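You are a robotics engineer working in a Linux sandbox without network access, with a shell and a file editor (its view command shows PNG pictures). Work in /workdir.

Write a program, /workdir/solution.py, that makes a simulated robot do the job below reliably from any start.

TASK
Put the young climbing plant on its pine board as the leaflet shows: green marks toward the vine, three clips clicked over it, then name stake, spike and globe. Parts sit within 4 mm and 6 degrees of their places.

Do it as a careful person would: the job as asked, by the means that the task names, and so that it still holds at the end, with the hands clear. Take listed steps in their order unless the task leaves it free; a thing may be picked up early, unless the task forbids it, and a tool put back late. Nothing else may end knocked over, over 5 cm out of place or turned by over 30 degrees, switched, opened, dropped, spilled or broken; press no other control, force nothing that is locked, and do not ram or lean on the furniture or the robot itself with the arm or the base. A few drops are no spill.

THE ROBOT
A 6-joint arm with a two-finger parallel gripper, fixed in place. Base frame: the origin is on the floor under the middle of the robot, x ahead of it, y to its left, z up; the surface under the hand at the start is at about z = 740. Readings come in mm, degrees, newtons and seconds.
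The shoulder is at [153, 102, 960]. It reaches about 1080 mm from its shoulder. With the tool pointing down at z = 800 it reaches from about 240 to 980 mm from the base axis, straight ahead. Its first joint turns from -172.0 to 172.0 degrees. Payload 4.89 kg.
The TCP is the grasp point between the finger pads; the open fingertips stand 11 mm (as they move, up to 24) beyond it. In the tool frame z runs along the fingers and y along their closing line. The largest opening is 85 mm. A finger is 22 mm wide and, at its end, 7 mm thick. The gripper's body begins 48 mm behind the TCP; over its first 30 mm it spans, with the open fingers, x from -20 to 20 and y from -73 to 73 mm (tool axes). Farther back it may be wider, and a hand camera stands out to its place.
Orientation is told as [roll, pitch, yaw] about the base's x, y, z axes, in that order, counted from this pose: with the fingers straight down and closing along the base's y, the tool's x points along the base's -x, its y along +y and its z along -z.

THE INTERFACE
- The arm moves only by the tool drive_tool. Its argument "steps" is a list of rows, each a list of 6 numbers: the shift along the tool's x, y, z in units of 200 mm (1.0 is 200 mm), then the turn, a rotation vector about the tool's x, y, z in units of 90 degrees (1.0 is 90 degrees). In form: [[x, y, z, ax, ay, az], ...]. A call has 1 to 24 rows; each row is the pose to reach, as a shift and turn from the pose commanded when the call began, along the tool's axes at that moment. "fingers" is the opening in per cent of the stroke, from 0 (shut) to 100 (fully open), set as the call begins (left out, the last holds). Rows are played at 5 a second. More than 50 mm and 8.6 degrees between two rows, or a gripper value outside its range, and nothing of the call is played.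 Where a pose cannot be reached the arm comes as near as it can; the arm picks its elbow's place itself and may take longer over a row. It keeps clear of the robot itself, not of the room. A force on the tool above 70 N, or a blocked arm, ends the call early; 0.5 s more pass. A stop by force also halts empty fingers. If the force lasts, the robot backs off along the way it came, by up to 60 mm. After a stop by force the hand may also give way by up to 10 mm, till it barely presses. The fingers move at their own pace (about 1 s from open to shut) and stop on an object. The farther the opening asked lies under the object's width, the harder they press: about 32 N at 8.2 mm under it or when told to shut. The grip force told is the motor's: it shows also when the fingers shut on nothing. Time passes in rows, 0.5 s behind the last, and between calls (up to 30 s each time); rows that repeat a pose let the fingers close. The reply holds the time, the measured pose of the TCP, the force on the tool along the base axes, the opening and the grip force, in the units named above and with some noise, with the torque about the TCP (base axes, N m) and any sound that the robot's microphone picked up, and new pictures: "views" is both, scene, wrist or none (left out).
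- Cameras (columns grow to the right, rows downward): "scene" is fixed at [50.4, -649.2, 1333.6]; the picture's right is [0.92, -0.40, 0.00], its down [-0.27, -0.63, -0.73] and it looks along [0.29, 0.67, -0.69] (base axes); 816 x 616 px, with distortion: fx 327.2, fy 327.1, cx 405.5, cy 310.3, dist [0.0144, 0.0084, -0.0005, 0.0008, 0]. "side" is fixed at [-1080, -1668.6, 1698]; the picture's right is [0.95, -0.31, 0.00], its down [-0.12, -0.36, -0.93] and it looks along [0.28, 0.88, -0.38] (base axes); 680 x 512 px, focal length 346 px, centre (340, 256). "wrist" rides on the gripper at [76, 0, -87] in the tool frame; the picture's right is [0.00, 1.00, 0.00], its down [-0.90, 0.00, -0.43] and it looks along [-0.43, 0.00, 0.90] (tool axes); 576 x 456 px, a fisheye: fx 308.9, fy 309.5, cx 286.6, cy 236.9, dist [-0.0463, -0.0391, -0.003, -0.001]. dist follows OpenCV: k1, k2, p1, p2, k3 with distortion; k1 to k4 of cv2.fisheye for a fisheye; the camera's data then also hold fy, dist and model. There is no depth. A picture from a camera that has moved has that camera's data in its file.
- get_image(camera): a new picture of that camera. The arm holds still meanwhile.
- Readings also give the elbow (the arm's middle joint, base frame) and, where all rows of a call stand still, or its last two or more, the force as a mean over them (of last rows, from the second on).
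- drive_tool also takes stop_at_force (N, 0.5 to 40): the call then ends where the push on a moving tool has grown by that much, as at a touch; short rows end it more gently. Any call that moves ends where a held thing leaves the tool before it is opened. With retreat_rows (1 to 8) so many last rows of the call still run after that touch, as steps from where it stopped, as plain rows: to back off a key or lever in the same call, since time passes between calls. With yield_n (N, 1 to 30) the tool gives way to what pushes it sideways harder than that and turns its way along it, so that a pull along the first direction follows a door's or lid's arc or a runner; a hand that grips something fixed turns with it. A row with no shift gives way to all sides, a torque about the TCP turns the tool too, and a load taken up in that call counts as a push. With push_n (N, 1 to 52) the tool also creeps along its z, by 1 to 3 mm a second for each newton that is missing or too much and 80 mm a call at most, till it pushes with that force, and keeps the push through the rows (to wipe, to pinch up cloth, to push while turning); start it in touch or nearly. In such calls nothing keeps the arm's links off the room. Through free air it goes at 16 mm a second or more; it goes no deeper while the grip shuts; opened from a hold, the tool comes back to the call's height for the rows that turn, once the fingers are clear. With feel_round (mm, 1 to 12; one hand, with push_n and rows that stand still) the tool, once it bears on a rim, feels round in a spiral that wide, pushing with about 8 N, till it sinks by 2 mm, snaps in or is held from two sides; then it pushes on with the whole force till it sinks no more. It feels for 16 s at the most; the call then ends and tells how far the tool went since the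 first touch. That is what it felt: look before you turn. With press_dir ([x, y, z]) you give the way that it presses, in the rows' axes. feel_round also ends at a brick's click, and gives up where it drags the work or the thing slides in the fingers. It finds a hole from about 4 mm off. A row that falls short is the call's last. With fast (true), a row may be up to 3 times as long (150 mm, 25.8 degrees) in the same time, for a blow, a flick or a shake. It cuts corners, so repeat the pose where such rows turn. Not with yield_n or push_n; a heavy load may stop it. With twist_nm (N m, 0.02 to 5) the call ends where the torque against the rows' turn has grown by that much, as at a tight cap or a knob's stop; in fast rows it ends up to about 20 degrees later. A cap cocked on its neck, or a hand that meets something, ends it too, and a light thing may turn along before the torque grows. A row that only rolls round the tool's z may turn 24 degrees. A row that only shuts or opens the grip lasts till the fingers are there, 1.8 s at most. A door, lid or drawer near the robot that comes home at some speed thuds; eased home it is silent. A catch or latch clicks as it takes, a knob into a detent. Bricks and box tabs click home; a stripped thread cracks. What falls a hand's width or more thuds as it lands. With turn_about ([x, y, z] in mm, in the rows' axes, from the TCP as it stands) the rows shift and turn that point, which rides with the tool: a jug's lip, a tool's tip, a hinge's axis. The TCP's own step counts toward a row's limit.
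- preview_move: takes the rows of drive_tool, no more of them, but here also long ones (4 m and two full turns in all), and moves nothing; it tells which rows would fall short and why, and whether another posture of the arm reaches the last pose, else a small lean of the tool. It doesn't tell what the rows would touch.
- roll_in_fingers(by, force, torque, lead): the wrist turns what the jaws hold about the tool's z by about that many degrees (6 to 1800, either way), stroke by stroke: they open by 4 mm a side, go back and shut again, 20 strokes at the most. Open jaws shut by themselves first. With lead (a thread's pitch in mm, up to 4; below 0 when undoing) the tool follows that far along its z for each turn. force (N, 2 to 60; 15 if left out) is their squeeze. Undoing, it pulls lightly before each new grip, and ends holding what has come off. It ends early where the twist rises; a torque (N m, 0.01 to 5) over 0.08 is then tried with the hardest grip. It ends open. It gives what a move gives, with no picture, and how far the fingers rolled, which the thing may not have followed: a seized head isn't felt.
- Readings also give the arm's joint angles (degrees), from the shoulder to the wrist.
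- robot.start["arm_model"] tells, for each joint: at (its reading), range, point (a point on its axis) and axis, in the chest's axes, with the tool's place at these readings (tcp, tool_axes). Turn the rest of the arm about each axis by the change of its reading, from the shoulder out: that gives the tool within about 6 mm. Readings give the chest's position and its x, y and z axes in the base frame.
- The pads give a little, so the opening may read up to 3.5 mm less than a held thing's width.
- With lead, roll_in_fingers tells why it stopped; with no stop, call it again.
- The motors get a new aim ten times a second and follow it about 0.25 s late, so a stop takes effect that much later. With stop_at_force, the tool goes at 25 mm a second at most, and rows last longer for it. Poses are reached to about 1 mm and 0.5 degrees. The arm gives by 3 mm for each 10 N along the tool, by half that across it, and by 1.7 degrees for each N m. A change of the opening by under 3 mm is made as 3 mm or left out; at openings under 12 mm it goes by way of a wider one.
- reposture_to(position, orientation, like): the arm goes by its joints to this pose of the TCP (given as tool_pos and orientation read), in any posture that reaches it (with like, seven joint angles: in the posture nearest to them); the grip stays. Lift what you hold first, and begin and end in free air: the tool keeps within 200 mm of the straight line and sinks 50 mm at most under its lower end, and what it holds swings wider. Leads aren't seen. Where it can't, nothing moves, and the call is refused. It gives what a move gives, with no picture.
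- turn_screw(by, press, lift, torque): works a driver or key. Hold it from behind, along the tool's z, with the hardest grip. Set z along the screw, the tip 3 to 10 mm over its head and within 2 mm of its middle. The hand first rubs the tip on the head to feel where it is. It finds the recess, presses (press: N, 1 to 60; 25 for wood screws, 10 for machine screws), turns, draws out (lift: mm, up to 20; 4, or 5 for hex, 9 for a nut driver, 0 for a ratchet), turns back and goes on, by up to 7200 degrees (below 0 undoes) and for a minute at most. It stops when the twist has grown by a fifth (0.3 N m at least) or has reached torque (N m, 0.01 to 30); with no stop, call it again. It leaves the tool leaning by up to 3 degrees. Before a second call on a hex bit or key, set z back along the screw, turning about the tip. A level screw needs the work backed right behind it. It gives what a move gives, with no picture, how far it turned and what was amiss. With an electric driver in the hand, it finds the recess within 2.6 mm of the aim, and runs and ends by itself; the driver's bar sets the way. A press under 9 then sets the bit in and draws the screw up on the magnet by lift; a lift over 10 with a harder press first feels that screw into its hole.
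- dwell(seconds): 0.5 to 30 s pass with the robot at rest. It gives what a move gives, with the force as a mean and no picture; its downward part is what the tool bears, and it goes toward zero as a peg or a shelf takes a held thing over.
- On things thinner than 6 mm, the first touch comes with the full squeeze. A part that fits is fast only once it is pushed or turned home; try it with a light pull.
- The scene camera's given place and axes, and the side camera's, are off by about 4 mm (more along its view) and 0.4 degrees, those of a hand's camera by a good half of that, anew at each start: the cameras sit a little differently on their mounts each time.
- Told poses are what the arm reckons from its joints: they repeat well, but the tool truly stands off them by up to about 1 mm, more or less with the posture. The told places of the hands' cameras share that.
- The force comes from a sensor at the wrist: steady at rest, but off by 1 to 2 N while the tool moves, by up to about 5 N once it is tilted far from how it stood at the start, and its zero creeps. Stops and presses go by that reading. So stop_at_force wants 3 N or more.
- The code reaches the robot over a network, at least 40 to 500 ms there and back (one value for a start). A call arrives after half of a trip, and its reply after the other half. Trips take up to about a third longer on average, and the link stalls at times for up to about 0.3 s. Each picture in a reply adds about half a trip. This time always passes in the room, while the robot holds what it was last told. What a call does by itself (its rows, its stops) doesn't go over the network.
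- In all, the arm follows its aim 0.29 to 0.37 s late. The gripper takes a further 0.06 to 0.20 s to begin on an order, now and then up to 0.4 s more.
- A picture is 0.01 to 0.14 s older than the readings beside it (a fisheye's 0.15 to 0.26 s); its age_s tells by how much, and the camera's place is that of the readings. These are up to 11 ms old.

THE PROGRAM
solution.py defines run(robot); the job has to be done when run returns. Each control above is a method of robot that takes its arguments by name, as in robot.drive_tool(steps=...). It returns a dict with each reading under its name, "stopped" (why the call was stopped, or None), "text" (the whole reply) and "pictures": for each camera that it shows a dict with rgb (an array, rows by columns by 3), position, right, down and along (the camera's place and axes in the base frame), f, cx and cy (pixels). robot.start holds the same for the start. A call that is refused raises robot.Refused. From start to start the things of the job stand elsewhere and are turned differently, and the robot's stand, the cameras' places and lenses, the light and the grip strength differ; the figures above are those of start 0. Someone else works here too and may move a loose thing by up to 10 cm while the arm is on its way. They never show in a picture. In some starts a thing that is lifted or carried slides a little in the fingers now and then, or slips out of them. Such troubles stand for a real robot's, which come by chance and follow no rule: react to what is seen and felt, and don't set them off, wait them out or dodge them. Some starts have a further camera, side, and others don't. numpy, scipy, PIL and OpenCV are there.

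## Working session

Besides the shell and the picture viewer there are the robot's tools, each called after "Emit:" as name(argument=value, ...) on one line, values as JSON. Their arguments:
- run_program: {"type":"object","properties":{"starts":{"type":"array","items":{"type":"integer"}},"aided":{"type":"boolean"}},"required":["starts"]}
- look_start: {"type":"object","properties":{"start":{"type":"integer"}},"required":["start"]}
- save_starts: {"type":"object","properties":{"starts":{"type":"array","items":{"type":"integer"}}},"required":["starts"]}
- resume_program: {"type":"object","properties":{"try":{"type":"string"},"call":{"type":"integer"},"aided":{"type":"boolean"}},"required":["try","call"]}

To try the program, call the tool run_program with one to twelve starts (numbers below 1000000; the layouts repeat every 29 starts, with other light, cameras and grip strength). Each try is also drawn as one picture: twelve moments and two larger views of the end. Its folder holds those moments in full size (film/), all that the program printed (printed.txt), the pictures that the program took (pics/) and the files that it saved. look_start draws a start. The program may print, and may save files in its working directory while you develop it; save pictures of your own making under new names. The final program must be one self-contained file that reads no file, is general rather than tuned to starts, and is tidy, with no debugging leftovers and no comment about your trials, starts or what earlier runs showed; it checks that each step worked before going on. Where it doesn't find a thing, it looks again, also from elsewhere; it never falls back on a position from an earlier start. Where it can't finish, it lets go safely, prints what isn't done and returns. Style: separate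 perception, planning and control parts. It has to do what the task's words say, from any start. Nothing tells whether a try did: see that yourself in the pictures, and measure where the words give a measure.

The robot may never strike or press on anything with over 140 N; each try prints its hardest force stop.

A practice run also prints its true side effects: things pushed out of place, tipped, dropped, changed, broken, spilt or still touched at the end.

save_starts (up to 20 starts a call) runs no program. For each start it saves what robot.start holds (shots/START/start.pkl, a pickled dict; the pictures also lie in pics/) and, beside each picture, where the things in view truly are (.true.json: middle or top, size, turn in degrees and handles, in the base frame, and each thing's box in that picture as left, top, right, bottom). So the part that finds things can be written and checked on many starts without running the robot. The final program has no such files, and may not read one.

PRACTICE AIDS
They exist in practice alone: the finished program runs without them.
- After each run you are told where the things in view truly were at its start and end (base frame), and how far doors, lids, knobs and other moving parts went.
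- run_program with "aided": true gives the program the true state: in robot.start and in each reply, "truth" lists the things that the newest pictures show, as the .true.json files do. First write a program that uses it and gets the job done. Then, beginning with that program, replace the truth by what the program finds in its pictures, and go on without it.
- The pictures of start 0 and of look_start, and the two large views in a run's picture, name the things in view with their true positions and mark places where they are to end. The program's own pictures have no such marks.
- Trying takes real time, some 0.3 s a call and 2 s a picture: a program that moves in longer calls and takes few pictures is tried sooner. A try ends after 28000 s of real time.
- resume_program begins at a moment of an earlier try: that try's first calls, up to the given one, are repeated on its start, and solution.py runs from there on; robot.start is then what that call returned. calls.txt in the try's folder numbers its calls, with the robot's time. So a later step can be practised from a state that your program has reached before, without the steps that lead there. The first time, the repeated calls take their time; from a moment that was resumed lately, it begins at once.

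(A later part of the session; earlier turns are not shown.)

```bash
cd /workdir && cat src/10_geometry.py src/20_parts.py
```

```text
import math

import cv2
import numpy as np
from scipy.optimize import least_squares
from scipy.spatial import ConvexHull, cKDTree
from scipy.spatial.transform import Rotation

# ======================================================================================
# Geometry (millimetres and degrees throughout)
# ======================================================================================

X, Y, Z = np.eye(3)
TOOL_DOWN = np.diag([-1.0, 1.0, -1.0])


def unit(v):
    v = np.asarray(v, float)
    return v / np.linalg.norm(v, axis=-1, keepdims=True)


def wrap(angle):
    return (angle + 180.0) % 360.0 - 180.0


def heading(yaw):
    return np.array([math.cos(math.radians(yaw)), math.sin(math.radians(yaw)), 0.0])


def bearing(v):
    return math.degrees(math.atan2(v[1], v[0]))


def flat(v):
    return float(math.hypot(v[0], v[1]))


def rot_x(angle):
    c, s = math.cos(math.radians(angle)), math.sin(math.radians(angle))
    return np.array([[1, 0, 0], [0, c, -s], [0, s, c]])


def rot_y(angle):
    c, s = math.cos(math.radians(angle)), math.sin(math.radians(angle))
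    return np.array([[c, 0, s], [0, 1, 0], [-s, 0, c]])


def rot_z(angle):
    c, s = math.cos(math.radians(angle)), math.sin(math.radians(angle))
    return np.array([[c, -s, 0], [s, c, 0], [0, 0, 1]])


def rot_vec(vector):
    return cv2.Rodrigues(np.radians(np.asarray(vector, float)))[0]


def vec_of(rotation):
    return Rotation.from_matrix(rotation).as_rotvec(degrees=True)


def tool_axes(yaw, lean=0.0, roll=0.0):
    """Fingers pointing down, leaned forward along yaw, then rolled about themselves."""
    return rot_z(yaw) @ rot_y(-lean) @ TOOL_DOWN @ rot_z(roll)


class Pose:
    """A rigid frame: origin p, axes as the columns of R."""

    def __init__(self, p=(0, 0, 0), R=None):
        self.p = np.array(p, float)
        self.R = np.eye(3) if R is None else np.array(R, float)

    @staticmethod
    def upright(x, y, z, yaw=0.0):
        return Pose((x, y, z), rot_z(yaw))

    def __matmul__(self, other):
        return Pose(self.p + self.R @ other.p, self.R @ other.R)

    def __call__(self, points):
        return np.asarray(points, float) @ self.R.T + self.p

    def local(self, points):
        return (np.asarray(points, float) - self.p) @ self.R

    def inverse(self):
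        return Pose(-self.R.T @ self.p, self.R.T)

    def shifted(self, by):
        return Pose(self.p + by, self.R)

    def nudged(self, six):
        """Shifted along and turned about the frame's own axes."""
        return self @ Pose(six[:3], rot_vec(six[3:]))

    def toward(self, other, share):
        turn = vec_of(self.R.T @ other.R)
        return Pose(self.p + share * (other.p - self.p), self.R @ rot_vec(share * turn))

    def gap_to(self, other):
        cosine = (np.trace(self.R.T @ other.R) - 1) / 2
        return float(np.linalg.norm(other.p - self.p)), math.degrees(math.acos(np.clip(cosine, -1, 1)))

    @property
    def yaw(self):
        return bearing(self.R[:, 0])

    @property
    def tilt(self):
        return math.degrees(math.acos(np.clip(self.R[2, 2], -1, 1)))


def spaced(corners, step):
    """Points along a polyline, at most `step` apart."""
    corners = np.asarray(corners, float)
    runs = [np.linspace(a, b, max(1, math.ceil(np.linalg.norm(b - a) / step)), endpoint=False)
            for a, b in zip(corners, corners[1:])]
    return np.vstack(runs + [corners[-1:]])


def box_points(low, high, step):
    axes = [np.linspace(a, b, math.ceil((b - a) / step) + 1) for a, b in zip(low, high)]
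    return np.stack(np.meshgrid(*axes), axis=-1).reshape(-1, 3)


def ring_points(radius, z, count, centre=(0, 0)):
    turn = np.linspace(0, 2 * np.pi, count, endpoint=False)
    return np.column_stack([centre[0] + radius * np.cos(turn), centre[1] + radius * np.sin(turn), np.full(count, float(z))])


def extruded(outline, low, high, axis=2):
    """The corners of a convex outline drawn out along an axis."""
    return np.vstack([np.insert(np.array(outline, float), axis, level, axis=1) for level in (low, high)])


def turned(profile, count=24):
    """The corners of a convex body of revolution about z, from (radius, z) pairs."""
    return np.vstack([ring_points(radius, z, count) for radius, z in profile])


def rod(a, b, radius):
    """The corners of a round rod."""
    along = unit(np.subtract(b, a))
    side = unit(np.cross(along, Y if abs(along[1]) < 0.8 else X))
    ring = ring_points(radius, 0, 10) @ np.array([side, np.cross(along, side), along])
    return np.vstack([ring + a, ring + b])


def skin(pieces, step):
    """Points about `step` apart on the faces of convex pieces."""
    points = []
    for piece in pieces:
        for a, b, c in piece[ConvexHull(piece).simplices]:
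            count = math.ceil(1.5 * max(np.linalg.norm(a - b), np.linalg.norm(a - c), np.linalg.norm(b - c)) / step)
            u, v = np.triu_indices(count + 1)
            points.append(a + np.outer(u, b - a) / count + np.outer(count - v, c - a) / count)
    points = np.vstack(list(pieces) + points)
    return points[np.unique(np.round(points / step), axis=0, return_index=True)[1]]


class Blob:
    """An obstacle: points that each stand for a small ball."""

    def __init__(self, points, radius):
        self.points = np.asarray(points, float)
        self.radius = np.broadcast_to(np.asarray(radius, float), len(self.points))
        self.centre = (self.points.min(axis=0) + self.points.max(axis=0)) / 2
        self.reach = np.linalg.norm(self.points - self.centre, axis=1).max() + self.radius.max()
        self._tree = None

    def placed(self, pose):
        return Blob(pose(self.points), self.radius)

    def joined(self, other):
        return Blob(np.vstack([self.points, other.points]), np.r_[self.radius, other.radius])

    def distance(self, points):
        if self._tree is None:
            self._tree = cKDTree(self.points)
        gap, index = self._tree.query(points)
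        return gap - self.radius[index]


# ======================================================================================
# The kit: shapes of its parts, and where each belongs
# ======================================================================================
# Pot: origin under its middle, x from the round hole toward the board's slot.
# Board: origin at its tip, z toward its top, green marks on the -x face.
# Plant: origin under the root plug, the vine on the +x side.
# Clip: origin in its middle, the tab on the -x side, the arms toward +x.
# Stake, spike, globe: origin at the tip, z up; the stake's plate faces -x.

POT_RIM, POT_RADIUS, SOIL = 125.0, 77.0, 108.5
NOTCHES = (145.0, 215.0, 285.0)
BOARD_IN_POT = Pose((30, 0, 30))
PLANT_IN_POT = Pose((-16, 0, 62))
CLIP_HOME = -13.0

VINE = [(10, 0, 50), (24.5, 0, 70), (35, 0, 84), (36.3, 0, 104), (36.3, 0, 200), (36, 0, 285)]
STALKS = [[(30, 0, 80), (31, 10, 91), (33, 22, 104), (34, 34, 114), (36, 48, 125)],
          [(36, 0, 218), (36, 10, 226), (35, 21, 235), (33, 32, 240), (33, 44, 244)],
          [(36, 0, 285), (34, 6, 297), (32, 13, 305), (31, 21, 312)],
          [(30, 0, 80), (31, -10, 91), (32, -20, 101), (36, -30, 109), (41, -41, 116)],
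          [(36, 0, 148), (35, -10, 158), (34, -21, 170), (33, -32, 179), (34, -49, 190)],
          [(36, 0, 285), (35, -8, 291), (34, -18, 299), (33, -27, 304), (32, -40, 308)]]
# Each leaf: base, tip, reach of its upper half, reach of its lower half, bow of its midrib.
LEAVES = [[(36, 48, 127), (19, 120, 78), (-3, 16, 22), (-25.5, -14, -17), (2, 0, 3)],
          [(33, 44, 244), (19, 127, 181), (-6, 20, 25), (-31.5, -16, -17.5), (2, 0, 6)],
          [(30.5, 21.5, 312.5), (22, 67.5, 335), (-1, -6.5, 13.5), (-15, 3.5, -11.5), (0, -4.5, 0)],
          [(41, -40, 117.5), (36, -109, 79), (-2, -14.5, 22.5), (-25, 7, -15), (2, -1, 5)],
          [(34.5, -49.5, 191), (23, -128, 140), (-6, -13, 26), (-31, 15, -22), (2.5, 0, 5)],
          [(32, -40, 308), (20, -117, 260), (-2, -14.5, 26.5), (-28, 15.5, -18), (0, 0, 4.5)]]


def leaf_lines(leaf, count=11):
    """The midrib and the two edges of a leaf."""
    base, tip, upper, lower, bow = np.array(leaf, float)
    s = np.linspace(0, 1, count)[:, None]
    width = np.abs(np.sin(np.pi * s ** 0.8)) ** 0.9
    midrib = base + s * (tip - base) + 4 * s * (1 - s) * bow
    return midrib, midrib + width * upper, midrib + width * lower


def leaf_points(leaf):
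    midrib, upper, lower = leaf_lines(leaf, 19)
    return np.vstack([spaced(rib, 6.0) for rib in zip(upper, midrib, lower)])


def board_pieces():
    levels = [(0, 7), (16, 15)]
    for notch in NOTCHES:
        levels += [(notch - 8.75, 15), (notch - 8.75, 13), (notch + 8.75, 13), (notch + 8.75, 15)]
    levels += [(400, 15)]
    pieces = []
    for low, high in zip(levels, levels[1:]):
        if high[0] > low[0]:
            cuts = spaced([low, high], 32.0)
            pieces += [extruded([(-u, a), (u, a), (v, b), (-v, b)], -6, 6, 0) for (a, u), (b, v) in zip(cuts, cuts[1:])]
    return pieces


def clip_pieces():
    half = [[(-7, 6), (-7, 12), (-2.5, 16.6), (-0.5, 16.6), (-0.5, 9.3), (-3.5, 6)],
            [(-0.5, 9.3), (-0.5, 16.6), (6.3, 16.6), (6.3, 9.3)],
            [(6.3, 13.3), (6.3, 16.6), (21, 16.6), (21, 13.3)]]
    outlines = [[(-21, -6), (-21, 6), (-3.5, 6), (-3.5, -6)]] + half + [np.array(outline) * (1, -1) for outline in half]
    return [extruded(outline, -7, 7) for outline in outlines]


PLUG = turned([(22.5, 0), (25.5, 50)])
BALL = turned([(24 * math.sin(a), 72 - 24 * math.cos(a)) for a in np.radians(np.arange(7.5, 180, 15))])
PIECES = {
    "pot": [turned([(60, 0), (72, SOIL)]), turned([(POT_RADIUS, POT_RIM - 8), (POT_RADIUS, POT_RIM)])],
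    "board": board_pieces(),
    "clip": clip_pieces(),
    "stake": [extruded([(-6, 0), (6, 0), (6, 60), (-6, 60)], -1, 1, 0), extruded([(-23, 60), (23, 60), (23, 88), (-23, 88)], -1, 1, 0)],
    "spike": [turned([(4, 0), (11.2, 54)]), turned([(15, 54), (15, 78)])],
    "globe": [turned([(5.5, 0), (6.5, 50)]), BALL],
}
BLOBS = {name: Blob(skin(PIECES[name], 4.5), 0.5) for name in ("clip", "stake", "spike", "globe")}
BLOBS["board"] = Blob(skin(PIECES["board"], 7.0), 1.0)
BLOBS["pot"] = Blob(skin(PIECES["pot"][:1], 11.0), 1.0).joined(Blob(turned([(74, POT_RIM - 9), (75, POT_RIM - 2)], 80), 2.0))
BLOBS["plant"] = (Blob(skin([PLUG], 7.0), 0.5).joined(Blob(spaced(VINE, 4.0), 3.2))
                  .joined(Blob(np.vstack([spaced(stalk, 4.0) for stalk in STALKS]), 2.0))
                  .joined(Blob(np.vstack([leaf_points(leaf) for leaf in LEAVES]), 0.0)))
```

```bash
cd /workdir && cat src/40_arm.py src/45_world.py src/60_control.py dev/devlib.py dev/mk.sh
```

```text
# ======================================================================================
# Planning: the arm's kinematics and the hand's shape
# ======================================================================================

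class Kinematics:
    """Closed-form kinematics of the arm in its elbow-up posture."""

    UPPER, FORE, SIDE, WRIST, TOOL = 425.0, 392.1, 134.0, 100.0, 242.1
    LOW = np.array([-160.0, -80.0, 12.0, -55.0, 10.0, -170.0])
    HIGH = np.array([160.0, 100.0, 157.0, 268.0, 162.0, 170.0])

    def __init__(self, start):
        self.hub = np.array(start["chest position"], float) + start["arm_model"]["point"][0]

    def joints(self, pose):
        """The joint angles for a pose of the TCP, or None where it is out of reach."""
        along = pose.R[:, 2]
        wrist = pose.p - self.TOOL * along - self.hub
        if flat(wrist) < self.SIDE + 40:
            return None
        q1 = bearing(wrist) - math.degrees(math.asin(self.SIDE / flat(wrist)))
        out, left = heading(q1), heading(q1 + 90)
        q5 = math.degrees(math.acos(np.clip(along @ left, -1, 1)))
        pitch = math.atan2(-(along @ out), -along[2])
        r = wrist @ out - self.WRIST * math.cos(pitch)
        h = wrist[2] + self.WRIST * math.sin(pitch)
        cosine = (r * r + h * h - self.UPPER ** 2 - self.FORE ** 2) / (2 * self.UPPER * self.FORE)
        if abs(cosine) > 1:
            return None
        q3 = math.acos(cosine)
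        q2 = math.atan2(r, h) - math.atan2(self.FORE * math.sin(q3), self.UPPER + self.FORE * cosine)
        pivot = out * math.cos(pitch) - Z * math.sin(pitch)
        q6 = math.atan2(pose.R[:, 0] @ np.cross(pivot, along), -(pose.R[:, 0] @ pivot))
        q = np.array([q1, math.degrees(q2), math.degrees(q3), math.degrees(q2 + q3 - pitch), q5, math.degrees(q6)])
        return q if np.all(q >= self.LOW) and np.all(q <= self.HIGH) else None

    def _chain(self, q):
        out, left = heading(q[0]), heading(q[0] + 90)
        q2, q3, q4, q5 = np.radians(q[1:5])
        elbow = self.hub + self.UPPER * (out * math.sin(q2) + Z * math.cos(q2))
        fore = elbow + self.FORE * (out * math.sin(q2 + q3) + Z * math.cos(q2 + q3))
        pitch = q2 + q3 - q4
        pivot = out * math.cos(pitch) - Z * math.sin(pitch)
        along = -math.sin(q5) * (out * math.sin(pitch) + Z * math.cos(pitch)) + math.cos(q5) * left
        return left, elbow, fore, pivot, along, fore + self.SIDE * left + self.WRIST * pivot

    def pose(self, q):
        _, _, _, pivot, along, wrist = self._chain(q)
        q6 = math.radians(q[5])
        x = -pivot * math.cos(q6) + np.cross(pivot, along) * math.sin(q6)
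        return Pose(wrist + self.TOOL * along, np.column_stack([x, np.cross(along, x), along]))

    def links(self, q):
        """Capsules (end, end, radius) round the links, from the base to the flange."""
        left, elbow, fore, pivot, along, wrist = self._chain(q)
        knuckle = fore + self.SIDE * left
        return [(self.hub - 260 * Z, self.hub + 20 * Z, 85.0),
                (self.hub + 138 * left, elbow + 138 * left, 65.0),
                (elbow + 7 * left, fore + 7 * left, 50.0),
                (fore - 15 * left, knuckle, 46.0),
                (knuckle - 25 * pivot, wrist, 46.0),
                (wrist - 25 * along, wrist + 75 * along, 45.0)]


class Prism:
    """A convex outline in a plane of the tool frame, drawn out to both sides of that plane."""

    def __init__(self, outline, across, half):
        outline = cv2.convexHull(np.array(outline, np.float32))[:, 0].astype(float)
        plane = [axis for axis in range(3) if axis != across]
        edges = np.roll(outline, -1, axis=0) - outline
        normals = unit(np.column_stack([edges[:, 1], -edges[:, 0]]))
        self.normals = np.zeros((len(outline), 3))
        self.normals[:, plane] = normals
        self.offsets = np.sum(normals * outline, axis=1)
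        self.across, self.half = across, half
        self.corners = np.zeros((2, len(outline), 3))
        self.corners[:, :, plane] = outline
        self.corners[:, :, across] = [[-half], [half]]
        self.corners = self.corners.reshape(-1, 3)

    def distance(self, points):
        """How far points lie outside, never overrated."""
        beside = (points @ self.normals.T - self.offsets).max(axis=1)
        above = np.abs(points[:, self.across]) - self.half
        return np.where((beside > 0) & (above > 0), np.hypot(beside, above), np.maximum(beside, above))


def round_bar(a, b, radius):
    """The outline of a flat link with round ends."""
    turn = np.radians(np.arange(0, 360, 45) + 22.5)
    ring = 1.04 * radius * np.column_stack([np.cos(turn), np.sin(turn)])
    return np.vstack([ring + a, ring + b])


class Hand:
    """The gripper and its camera as convex pieces in the tool frame, for one opening."""

    _known = {}

    def __init__(self, opening):
        half = opening / 2
        swing = math.asin((half - 5.7) / 57.5)
        self.tip = self.tip_at(opening)
        knuckle = np.array([half + 7.5, self.tip - 44.5])
        outer = knuckle + (18.0, -6.5)
        drive = math.radians(39.8 - 7.4) - swing
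        crank = np.array([30.6 + 31.8 * math.cos(drive), -83.5 + 31.8 * math.sin(drive)])
        pad = [(half, self.tip), (half + 8, self.tip), (half + 14, self.tip - 7),
               (half + 14, self.tip - 38), (half, self.tip - 38)]
        finger = [(np.vstack([round_bar(knuckle, outer, 6.5), [(half + 8, self.tip - 16), (half + 14, self.tip - 16)]]), 13.5),
                  (round_bar(knuckle, (13.2, -77.5), 6.5), 19.5),
                  (round_bar(outer, crank, 7.0), 13.5),
                  (round_bar(crank, (30.6, -83.5), 7.0), 9.0)]
        self.pads = [Prism(np.array(pad) * (side, 1), 0, 11.0) for side in (-1, 1)]
        self.rest = [Prism(outline * (side, 1), 0, width) for outline, width in finger for side in (-1, 1)]
        self.rest += [Prism([(-20, -50), (20, -50), (43, -78), (43, -100), (-43, -100), (-43, -78)], 0, 20.0),
                      Prism([(-20, -72), (20, -72), (38, -100), (38, -150), (-38, -150), (-38, -100)], 1, 27.0),
                      Prism([(-20, -72), (20, -72), (38, -100), (38, -150), (-38, -150), (-38, -100)], 0, 27.0),
                      Prism([(-57, -79), (-28, -79), (-28, -126), (-57, -126)], 1, 20.0),
                      Prism([(64, -95), (89, -81), (100, -104), (75, -118)], 1, 16.0),
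                      Prism([(36, -117), (72, -101), (76, -111), (36, -128)], 1, 7.0)]
        self.corners = np.vstack([piece.corners for piece in self.pads + self.rest])

    @staticmethod
    def tip_at(opening):
        """How far the fingertips stand beyond the TCP."""
        return -33.2 + math.sqrt(57.5 ** 2 - (opening / 2 - 5.7) ** 2)

    @classmethod
    def at(cls, opening):
        key = int(round(np.clip(opening, 0, 85)))
        if key not in cls._known:
            cls._known[key] = cls(key)
        return cls._known[key]

    def distance(self, points, pads=True):
        pieces = self.rest + self.pads if pads else self.rest
        return np.min([piece.distance(points) for piece in pieces], axis=0)


def segment_distance(points, a, b):
    share = np.clip((points - a) @ (b - a) / ((b - a) @ (b - a)), 0, 1)
    return np.linalg.norm(points - a - share[:, None] * (b - a), axis=1)


# ======================================================================================
# Planning: obstacles and paths
# ======================================================================================

class Planner:
    """Knows the obstacles, measures the room round the arm and finds paths."""

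    FAR = 60.0

    def __init__(self, kinematics):
        self.kin = kinematics
        self.things = {}
        self.floor = 0.0
        self.load = None
        self.random = np.random.default_rng(0)

    def room(self, pose, opening, ignore=(), q=None, pads=True):
        """The least gap between arm, hand or load and anything else; below zero where they meet."""
        q = self.kin.joints(pose) if q is None else q
        if q is None:
            return -math.inf
        hand, links = Hand.at(opening), self.kin.links(q)
        corners = pose(hand.corners)
        load = None if self.load is None else self.load.placed(pose)
        least = min(self.FAR, self._room_from_self(links, corners, load))
        least = min(least, min(min(a[2], b[2]) - radius for a, b, radius in links[2:]) - self.floor)
        if "floor" not in ignore:
            least = min(least, corners[:, 2].min() - self.floor)
            if load is not None:
                least = min(least, (load.points[:, 2] - load.radius).min() - self.floor)
        middle = pose((15, 0, -70))
        for name, thing in self.things.items():
            if name in ignore:
                continue
            if np.linalg.norm(thing.centre - middle) < thing.reach + 115 + least:
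                near = np.linalg.norm(thing.points - middle, axis=1) < 115 + least + thing.radius
                if near.any():
                    gaps = hand.distance(pose.local(thing.points[near]), pads) - thing.radius[near]
                    least = min(least, gaps.min())
            for a, b, radius in links[1:]:
                if segment_distance(thing.centre[None], a, b)[0] < thing.reach + radius + least:
                    least = min(least, (segment_distance(thing.points, a, b) - thing.radius).min() - radius)
            if load is not None and np.linalg.norm(thing.centre - load.centre) < thing.reach + load.reach + least:
                least = min(least, (thing.distance(load.points) - load.radius).min())
        return least

    @staticmethod
    def _room_from_self(links, corners, load):
        """The gap from hand, wrist and load to the base and the long links."""
        wrist = np.array([links[5][0], links[5][1], links[4][0]])
        gaps = [segment_distance(corners, a, b).min() - radius for a, b, radius in links[:3]]
        gaps += [segment_distance(wrist, a, b).min() - radius - 46 for a, b, radius in links[:2]]
        if load is not None:
            gaps += [(segment_distance(load.points, a, b) - load.radius).min() - radius for a, b, radius in links[:5]]
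        return min(gaps) + 10

    def room_along(self, poses, opening, ignore=(), pads=True, enough=-math.inf):
        """The least room on straight lines through the poses; gives up once it is under `enough`."""
        least = math.inf
        for a, b in zip(poses, poses[1:]):
            shift, turn = a.gap_to(b)
            count = max(1, math.ceil(shift / 6), math.ceil(turn / 3))
            for k in range(count + 1):
                least = min(least, self.room(a.toward(b, k / count), opening, ignore, pads=pads))
                if least < enough:
                    return least
        return least

    def path(self, start, goal, opening, margin=22.0):
        """Poses from start to goal that keep clear of everything, each with its room, or None."""
        qa, qb = self.kin.joints(start), self.kin.joints(goal)
        if qa is None or qb is None:
            return None
        ends = [(pose, self.room(pose, opening)) for pose in (start, goal)]

        def clear(q):
            pose = self.kin.pose(q)
            wanted = min([margin] + [0.8 * room - 1 + 0.1 * np.linalg.norm(pose.p - end.p) for end, room in ends])
            return self.room(pose, opening, q=q) >= wanted and pose.R[2, 2] < 0.3

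        def free(a, b):
            count = self._steps(a, b, 14.0)
            order = sorted(range(1, count + 1), key=lambda k: -(k & -k))
            return all(clear(a + (b - a) * k / count) for k in order)

        corners = [qa, qb] if free(qa, qb) else self._detour(qa, qb, clear, free)
        if corners is None:
            return None
        dense = []
        for a, b in zip(corners, corners[1:]):
            count = self._steps(a, b, 5.0)
            dense += [a + (b - a) * k / count for k in range(1, count + 1)]
        return self._paced(start, dense, opening)

    def _steps(self, a, b, length):
        sweep = np.abs(b - a) @ (13.0, 12.0, 9.0, 5.0, 4.5, 2.0)
        shift, turn = self.kin.pose(a).gap_to(self.kin.pose(b))
        return max(1, math.ceil(max(0.35 * sweep, shift + 2.5 * turn) / length))

    def _detour(self, qa, qb, clear, free):
        """Grows a tree from each end till they meet, then cuts corners."""
        trees = [[(qa, None)], [(qb, None)]]
        weights = np.array([3.0, 3.0, 2.0, 1.0, 1.0, 0.5])

        def trace(tree, index):
            return [] if index is None else trace(tree, tree[index][1]) + [tree[index][0]]

        for attempt in range(1500):
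            spread = np.array([12.0, 14.0, 16.0, 20.0, 20.0, 20.0]) * (0.4 + attempt / 250)
            side = attempt % 2
            share = self.random.random() ** 2
            q = qa + (qb - qa) * (1 - share if side else share) + spread * self.random.normal(size=6)
            if np.any(q < self.kin.LOW) or np.any(q > self.kin.HIGH) or not clear(q):
                continue
            links = []
            for tree in trees:
                nearest = sorted(range(len(tree)), key=lambda k: np.linalg.norm((tree[k][0] - q) * weights))
                links.append(next((k for k in nearest[:2] if free(tree[k][0], q)), None))
            if None not in links:
                corners = trace(trees[0], links[0]) + [q] + trace(trees[1], links[1])[::-1]
                return self._shortened(corners, free)
            for tree, link in zip(trees, links):
                if link is not None:
                    tree.append((q, link))
        return None

    @staticmethod
    def _shortened(corners, free):
        for _ in range(3):
            k = 1
            while k < len(corners) - 1:
                before, after = corners[k - 1], corners[k + 1]
                pulled = 0.6 * corners[k] + 0.2 * (before + after)
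                if free(before, after):
                    del corners[k]
                    continue
                if free(before, pulled) and free(pulled, after):
                    corners[k] = pulled
                k += 1
        return corners

    def _paced(self, start, dense, opening):
        """Thins a dense path out to rows: long ones in the open, short ones near things."""
        rows, last, previous = [], start, None
        for q in dense:
            pose = self.kin.pose(q)
            pace = np.clip(self.room(pose, opening, q=q) / 45, 0.3, 1.0)
            shift, turn = last.gap_to(pose)
            if previous is not None and (shift > 45 * pace or turn > 8 * pace):
                rows.append(previous)
                last = previous
            previous = pose
        return rows + [previous]


# ======================================================================================
# Control: moving the arm and the fingers
# ======================================================================================

class Trouble(Exception):
    """A step did not work out."""


class Arm:
    """Drives the robot by poses in the base frame and keeps its latest readings."""

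    def __init__(self, robot):
        self.robot = robot
        self.reply = robot.start
        self.aim = self.pose
        self.sounds = []

    @property
    def pose(self):
        turn = Rotation.from_euler("xyz", self.reply["orientation"], degrees=True).as_matrix()
        return Pose(self.reply["tool_pos"], turn @ TOOL_DOWN)

    @property
    def opening(self):
        return float(self.reply["grip_width"])

    @property
    def force(self):
        return np.array(self.reply.get("mean force") or self.reply["force"], float)

    def play(self, poses, **options):
        """Plays poses as rows. False where the call was stopped or fell short."""
        for first in range(0, len(poses), 24):
            part = poses[first:first + 24]
            rows = [np.r_[self.aim.local(pose.p) / 200, vec_of(self.aim.R.T @ pose.R) / 90].tolist() for pose in part]
            self.reply = self.robot.drive_tool(steps=rows, **options)
            self.sounds += [line[6:].strip() for line in self.reply["text"].splitlines() if line.startswith("heard:")]
            shift, turn = self.pose.gap_to(part[-1])
            if self.reply["stopped"] or shift > 6 or turn > 3:
                self.aim = self.pose
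                return False
            self.aim = part[-1]
        return True

    def line(self, goal, step=40.0, rest=0, **options):
        """A straight move in rows of at most `step`, then `rest` rows standing still."""
        shift, turn = self.aim.gap_to(goal)
        count = max(1, math.ceil(shift / step), math.ceil(turn / min(7.5, step / 2)))
        return self.play([self.aim.toward(goal, (k + 1) / count) for k in range(count)] + [goal] * rest, **options)

    def grip(self, opening, rows=5):
        self.play([self.aim] * rows, fingers=float(np.clip(opening / 85 * 100, 0, 100)))
        return self.opening

import pickle, time
def snap(a,name,cam='wrist'):
    r=a.robot.get_image(camera=cam)
    d=dict(r['pictures'][cam]); d['tool_pos']=a.reply['tool_pos']; d['orientation']=a.reply['orientation']; d['truth']=r.get('truth'); d['grip']=a.reply['grip_width']
    pickle.dump(d,open(f'{name}.pkl','wb')); return r
def show(a,tag=''):
    l=a.reply
    extra=[x for x in l['text'].split('\n') if x.split(':')[0] not in ('time_s','tool_pos','orientation','force','mean force','moment','grip_width','grasp_force','joint angles','elbow','chest position','chest axes',"joints allow a turn about the tool's z of") and not x.startswith('stopped')]
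    print(tag,'t',l['time_s'],'p',l['tool_pos'],'o',l['orientation'],'F',a.force.round(1).tolist(),'w',l['grip_width'],l['grasp_force'],(l['stopped'] or '')[:50],extra)
def tr(a,*names,cam='scene'):
    r=a.robot.get_image(camera=cam); print('   truth',[(t['name'].split()[-1],t['centre'],t['yaw'],t['tilt']) for n in names for t in r['truth'] if n in t['name'] and not(n=='clip' and t['centre'][2]<800)]); return r
def boxpts(lo,hi,s):
    g=np.stack(np.meshgrid(*[np.linspace(a,b,max(2,int((b-a)/s)+2)) for a,b in zip(lo,hi)]),-1).reshape(-1,3); return g
CAM_P=np.array([76.,0,-87.]); CAM_A=unit([-0.43,0,0.903])
def look(target,dist,yaw,lean,roll=0):
    R=tool_axes(yaw,lean,roll); return Pose(np.array(target,float)-dist*(R@CAM_A)-R@CAM_P,R)
def travel(a,pl,goal,opening=None,**kw):
    w=a.opening if opening is None else max(opening,a.opening)
    P=pl.path(a.aim,goal,w)
    if P is None: raise Trouble('no path')
    if opening is not None: kw['fingers']=opening/85*100
    ok=a.play(P+[goal],**kw)
    if not ok: show(a,'SHORT')
    return ok
def start0_world(pl):
    pl.floor=749
    T=pl.things
    T['pot']=Blob(boxpts((515,-346,760),(647,-214,865),22),14)
    T['plant']=Blob(boxpts((555,-150,760),(605,90,1078),22),14)
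    T['board']=Blob(boxpts((425,-262,760),(437,130,768),15),12)
    T['stake']=Blob(boxpts((430,-645,760),(440,-610,835),15),14)
    T['globe']=Blob([(529,-553,821),(529,-553,780)],26)
    T['spike']=Blob([(668,-480,815),(668,-480,790),(668,-480,770)],20)
    T['holders']=Blob([(580,-460,768),(580,-540,768)],25)
    ff=heading(-14); ll=heading(76); up=unit(ff*193+Z*265)
    T['leaflet']=Blob([np.array([905.,-414,873])+ll*u+up*v for u in np.linspace(-210,210,15) for v in np.linspace(-165,165,12)],25)
    T['wall']=Blob(boxpts((1050,-1000,760),(1051,500,1800),80),60)
def settle(a,goal,n=2):
    for _ in range(n):
        err=goal.p-a.pose.p; rot=goal.R@a.pose.R.T
        if np.linalg.norm(err)<0.6 and a.pose.gap_to(goal)[1]<0.4: break
        a.line(Pose(a.aim.p+err,rot@a.aim.R),step=5,rest=1)
def truth(a,*names,cam='scene'):
    r=tr(a,*names,cam=cam); return [[t for t in r['truth'] if n in t['name']] for n in names]
def grasp_at(point,depth,yaw,lean,roll=0):
    R=tool_axes(yaw,lean,roll); return Pose(np.array(point,float)-depth*R[:,2],R)
def back(P,d): return P.shifted(-d*P.R[:,2])
def world0(pl):
    start0_world(pl); T=pl.things
    T['pot']=BLOBS['pot'].placed(Pose.upright(581,-280,749)); T['plant']=BLOBS['plant'].placed(Pose.upright(571,-30.4,749,-1))
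#!/bin/bash
# mk.sh [experiment]: dev/lib.py and solution.py from src/
cd /workdir; cat $(ls src/[0-8]*.py) dev/devlib.py > dev/lib.py
if [ -n "$1" ]; then cat dev/lib.py dev/$1.py > solution.py; else cat src/*.py > solution.py; fi
```

```bash
cd /workdir && cat dev/e13.py dev/e15.py dev/e17.py dev/fake.py
```

```text
def run(robot):
    a=Arm(robot); pl=Planner(Kinematics(robot.start)); world0(pl); T=pl.things
    pot=Pose.upright(581,-280,749,-1)
    def rim(t): return Pose.upright(581,-280,749,t)@Pose((75,0,136),tool_axes(-90,0))
    b0=-150
    print([ (t,round(pl.room(rim(t),28,ignore=('pot',)))) for t in range(-180,180,20) if pl.kin.joints(rim(t)) is not None])
    def rim(t): return Pose.upright(581,-280,749,t)@Pose((75,0,136),tool_axes(90,0))
    print([ (t,round(pl.room(rim(t),28,ignore=('pot',)))) for t in range(-180,180,20) if pl.kin.joints(rim(t)) is not None])
    travel(a,pl,rim(b0).shifted(Z*50),28); a.line(rim(b0),step=15,rest=1); a.grip(0,6); show(a)
    a.play([rim(b0+t) for t in np.linspace(4,65,17)]); show(a); a.grip(28); a.line(a.aim.shifted(Z*60))
    t=truth(a,'nursery')[0][0]; pot=Pose.upright(*t['centre'][:2],749,t['yaw']+90); T['pot']=BLOBS['pot'].placed(pot)
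    for k,(yaw,lean) in enumerate([(0,-20),(60,0),(-60,0)]):
        travel(a,pl,look(pot((0,0,108)),210,yaw,lean),85); a.play([a.aim]); snap(a,f'pot{k}')
    # board
    B=Pose((431,-66,767),np.column_stack([-Z,heading(179),heading(89)]))@Pose((0,0,-200)); assert np.linalg.det(B.R)>0
    g=grasp_at((0,0,170),14,0,45)
    travel(a,pl,back(B@g,70),50); snap(a,'b0'); a.line(B@g,step=15,rest=1); a.grip(0,6); show(a); snap(a,'b1')
    a.line(a.aim.shifted(Z*70),step=15); del T['board']; pl.load=BLOBS['board'].placed(g.inverse())
    S=pot@BOARD_IN_POT; travel(a,pl,(S@g).shifted(Z*110)); a.line((S@g).shifted(Z*90),rest=1); settle(a,a.aim); snap(a,'b2'); tr(a,'pine')
    a.line(a.aim.shifted(-Z*95),step=4,stop_at_force=6); show(a); tr(a,'pine','nursery')
    a.grip(50); a.line(back(a.aim,70)); snap(a,'b3'); pl.load=None; T['board']=BLOBS['board'].placed(S); tr(a,'pine','nursery')
    # plant
    P=Pose.upright(571,-30.4,749,-1); g=grasp_at((22,0,66.5),19,0,45)
    travel(a,pl,(P@g).shifted(P.R@(-60,0,40)),24); snap(a,'p0'); a.line(P@g,step=10,rest=1); a.grip(1,6); show(a); snap(a,'p1')
    a.line(a.aim.shifted(Z*50),step=10); del T['plant']; pl.load=BLOBS['plant'].placed(g.inverse())
    S=pot@PLANT_IN_POT; travel(a,pl,(S@g).shifted(S.R@(-50,0,85))); a.line((S@g).shifted(S.R@(-2,0,60)),step=15,rest=1); snap(a,'p2'); tr(a,'climb')
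    a.line((S@g).shifted(S.R@(-1,0,15)),step=4,stop_at_force=5); show(a); a.line((S@g).shifted(-Z*3),step=4,stop_at_force=4); show(a); tr(a,'climb','nursery')
    a.grip(20); a.line(back(a.aim,60),step=15); snap(a,'p3'); tr(a,'climb','nursery','pine')
PINCH=[((30.2,7.2,6.3),(-124,56.5,-33.5),52.2),((29.3,7.8,0.8),(-116,91,22),53.4),((30.2,2.9,3.2),(-127.5,73,-26),53.8)]
def slant(x,y,yaw): return Pose((x,y,0),rot_z(yaw))@Pose((-21,13.3,0))
def board_pose(a):
    t=truth(a,'pine')[0][0]; pot=POT; tip=pot((30,0,30)); z=unit(np.array(t['centre'])-tip); y=unit(np.cross(z,pot.R[:,0])); return Pose(tip,np.column_stack([np.cross(y,z),y,z]))
POT=Pose.upright(581.8,-281.2,749,63)
def fit_clip(a,pl,k,C,name):
    T=pl.things; g=grasp_at((-13,0,2.5),23.5,0,45)
    travel(a,pl,back(C@g,60),26); snap(a,f'c{k}0'); a.line(back(C@g,12)); settle(a,a.aim); a.line(C@g,step=6,rest=1); a.grip(0,6); show(a,'grasp')
    a.line(a.aim.shifted(Z*50),step=15); T.pop(name,None); pl.load=BLOBS['clip'].placed(g.inverse())
    N=board_pose(a)@Pose((0,0,NOTCHES[k]))
    travel(a,pl,N@slant(-45,-13.3,0)@g); a.line(N@slant(-20,-13.3,0)@g,rest=1); settle(a,a.aim); snap(a,f'c{k}1')
    for p in ((-12,-15.5,12),(-3.2,-15.5,12),(-3.2,-11.5,12),(-3.2,-11.5,6),(-3.2,-11.8,0),(0,-13.3,0),(6.7,-13.3,0),(9,-13.3,0),(11,-13.3,0)):
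        a.line(N@slant(*p)@g,step=4,rest=2); show(a,str(p))
    snap(a,f'c{k}2'); tr(a,'clip','pine','nursery')
    a.grip(26); a.line(a.aim.shifted(N.R@(-45,0,0)),step=12); pl.load=None; snap(a,f'c{k}3'); tr(a,'clip','pine','nursery','climb')
def pinch(a,pl,k,POT):
    cl=[t for t in truth(a,'clip')[0] if abs(t['centre'][2]-779-NOTCHES[k])<10][0]
    E=Pose.upright(*cl['centre'],cl['yaw']+90)@Pose((-21,0,0)); off,ax,w=PINCH[k]; G=E@Pose(off,tool_axes(*ax))
    print('room',pl.room(G,w+10,ignore=('board',)),pl.room(back(G,90),w+10),pl.kin.joints(G))
    travel(a,pl,back(G,90),w+10); snap(a,f'c{k}4'); a.line(back(G,35),step=15,rest=1); settle(a,a.aim); snap(a,f'c{k}5'); a.line(G,step=6,rest=2); show(a); snap(a,f'c{k}6'); tr(a,'clip','pine','nursery','climb')
    n=len(a.sounds)
    for c in (w-3.5,w-7,w-10.5,w-14):
        a.grip(c,6); show(a,f'cmd {c}')
        if len(a.sounds)>n: break
    a.grip(w-16); show(a,'more'); snap(a,f'c{k}7'); tr(a,'clip','pine','nursery','climb'); a.grip(w+10); a.line(back(G,90),step=12); tr(a,'clip','pine','nursery','climb')
def setup(robot):
    a=Arm(robot); pl=Planner(Kinematics(robot.start)); world0(pl); T=pl.things
    T['pot']=BLOBS['pot'].placed(POT); T['board']=BLOBS['board'].placed(POT@BOARD_IN_POT); T['plant']=BLOBS['plant'].placed(POT@PLANT_IN_POT)
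    return a,pl
def run(robot):
    a,pl=setup(robot)
    pinch(a,pl,0,POT)
    fit_clip(a,pl,1,Pose.upright(478,-397,756,-68),'c'); pinch(a,pl,1,POT)
PINCH=[((30.2,7.2,6.3),(-124,56.5,-33.5),52.2),((29.3,7.8,0.8),(-116,91,22),53.4),((30.2,2.9,3.2),(-127.5,73,-26),53.8)]
def slant(x,y,yaw): return Pose((x,y,0),rot_z(yaw))@Pose((-21,13.3,0))
def board_pose(a):
    t=truth(a,'pine')[0][0]; pot=POT; tip=pot((30,0,30)); z=unit(np.array(t['centre'])-tip); y=unit(np.cross(z,pot.R[:,0])); return Pose(tip,np.column_stack([np.cross(y,z),y,z]))
POT=Pose.upright(581.8,-281.2,749,63)
def fit_clip(a,pl,k,C,name):
    T=pl.things; g=grasp_at((-13,0,2.5),23.5,0,45)
    travel(a,pl,back(C@g,60),26); snap(a,f'c{k}0'); a.line(back(C@g,12)); settle(a,a.aim); a.line(C@g,step=6,rest=1); a.grip(0,6); show(a,'grasp')
    a.line(a.aim.shifted(Z*50),step=15); T.pop(name,None); pl.load=BLOBS['clip'].placed(g.inverse())
    N=board_pose(a)@Pose((0,0,NOTCHES[k]))
    travel(a,pl,N@slant(-45,-13.3,0)@g); a.line(N@slant(-20,-13.3,0)@g,rest=1); settle(a,a.aim); snap(a,f'c{k}1')
    for p in ((-12,-15.5,12),(-3.2,-15.5,12),(-3.2,-11.5,12),(-3.2,-11.5,6),(-3.2,-11.8,0),(0,-13.3,0),(6.7,-13.3,0),(9,-13.3,0),(11,-13.3,0)):
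        a.line(N@slant(*p)@g,step=4,rest=2); show(a,str(p))
    snap(a,f'c{k}2'); tr(a,'clip','pine','nursery')
    a.grip(26); a.line(a.aim.shifted(N.R@(-45,0,0)),step=12); pl.load=None; snap(a,f'c{k}3'); tr(a,'clip','pine','nursery','climb')
def pinch(a,pl,k,POT):
    cl=[t for t in truth(a,'clip')[0] if abs(t['centre'][2]-779-NOTCHES[k])<10][0]
    E=Pose.upright(*cl['centre'],cl['yaw']+90)@Pose((-21,0,0)); off,ax,w=PINCH[k]; G=E@Pose(off,tool_axes(*ax))
    print('room',pl.room(G,w+10,ignore=('board',)),pl.room(back(G,90 if k!=1 else 55),w+10),pl.kin.joints(G))
    travel(a,pl,back(G,90 if k!=1 else 55),w+10); snap(a,f'c{k}4'); a.line(back(G,35),step=15,rest=1); settle(a,a.aim); snap(a,f'c{k}5'); a.line(G,step=6,rest=2); show(a); snap(a,f'c{k}6'); tr(a,'clip','pine','nursery','climb')
    n=len(a.sounds)
    for c in (w-3.5,w-7,w-10.5,w-14):
        a.grip(c,6); show(a,f'cmd {c}')
        if len(a.sounds)>n: break
    a.grip(w-16); show(a,'more'); snap(a,f'c{k}7'); tr(a,'clip','pine','nursery','climb'); a.grip(w+10); a.line(back(G,90 if k!=1 else 55),step=12); tr(a,'clip','pine','nursery','climb')
def setup(robot):
    a=Arm(robot); pl=Planner(Kinematics(robot.start)); world0(pl); T=pl.things
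    T['pot']=BLOBS['pot'].placed(POT); T['board']=BLOBS['board'].placed(POT@BOARD_IN_POT); T['plant']=BLOBS['plant'].placed(POT@PLANT_IN_POT)
    return a,pl
def run(robot):
    a,pl=setup(robot); T=pl.things
    C=Pose((366,-449,754.3),rot_z(-2)@rot_y(-22)); g=grasp_at((-14,0,1.5),23.5,0,23); pl.floor=740
    travel(a,pl,back(C@g,60),26); snap(a,'t0'); a.line(C@g,step=8,rest=1); a.grip(0,6); show(a); a.line(a.aim.shifted(Z*50),step=15)
    C=Pose.upright(470,-420,756,40); a.line((C@g).shifted(Z*50)); a.line((C@g).shifted(Z*1.5),step=10,rest=1); a.grip(26); a.line(a.aim.shifted(Z*50)); pl.floor=749
    t=[t for t in truth(a,'clip')[0] if t['centre'][2]<800][0]; print(t)
    fit_clip(a,pl,2,Pose.upright(*t['centre'],t['yaw']+90),'c'); pinch(a,pl,2,POT)
# kinematic dry run: python3 dev/fake.py START
import sys,pickle,os; sys.path.insert(0,'/workdir')
import numpy as np, solution as S
from scipy.spatial.transform import Rotation
class Fake:
    class Refused(Exception): pass
    def __init__(s,n):
        s.start=pickle.load(open(f'/workdir/shots/{n}/start.pkl','rb')); s.r=dict(s.start); s.r['truth']=[]; s.start['truth']=[]
        s.P=S.Pose(s.r['tool_pos'],Rotation.from_euler('xyz',s.r['orientation'],degrees=True).as_matrix()@S.TOOL_DOWN); s.K=S.Kinematics(s.start)
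    def drive_tool(s,steps,fingers=None,**k):
        last=s.P
        for r in steps:
            P=s.P.nudged(np.array(r)*([200]*3+[90]*3)); g=last.gap_to(P); assert g[0]<=50 and g[1]<=8.6,g; last=P
            if s.K.joints(P) is None: print('OUT OF REACH',P.p)
        s.P=P; s.r=dict(s.r,tool_pos=P.p.round(1).tolist(),orientation=Rotation.from_matrix(P.R@S.TOOL_DOWN).as_euler('xyz',degrees=True).round(1).tolist(),text='',time_s=round(s.r['time_s']+0.2*len(steps)+0.8,1))
        if fingers is not None: s.r['grip_width']=max(fingers*.85,6)
        return s.r
    def get_image(s,camera): return s.r
os.makedirs('/tmp/fake',exist_ok=True); f=Fake(int(sys.argv[1])); os.chdir('/tmp/fake'); S.run(f); print('end',f.r['time_s'])
```

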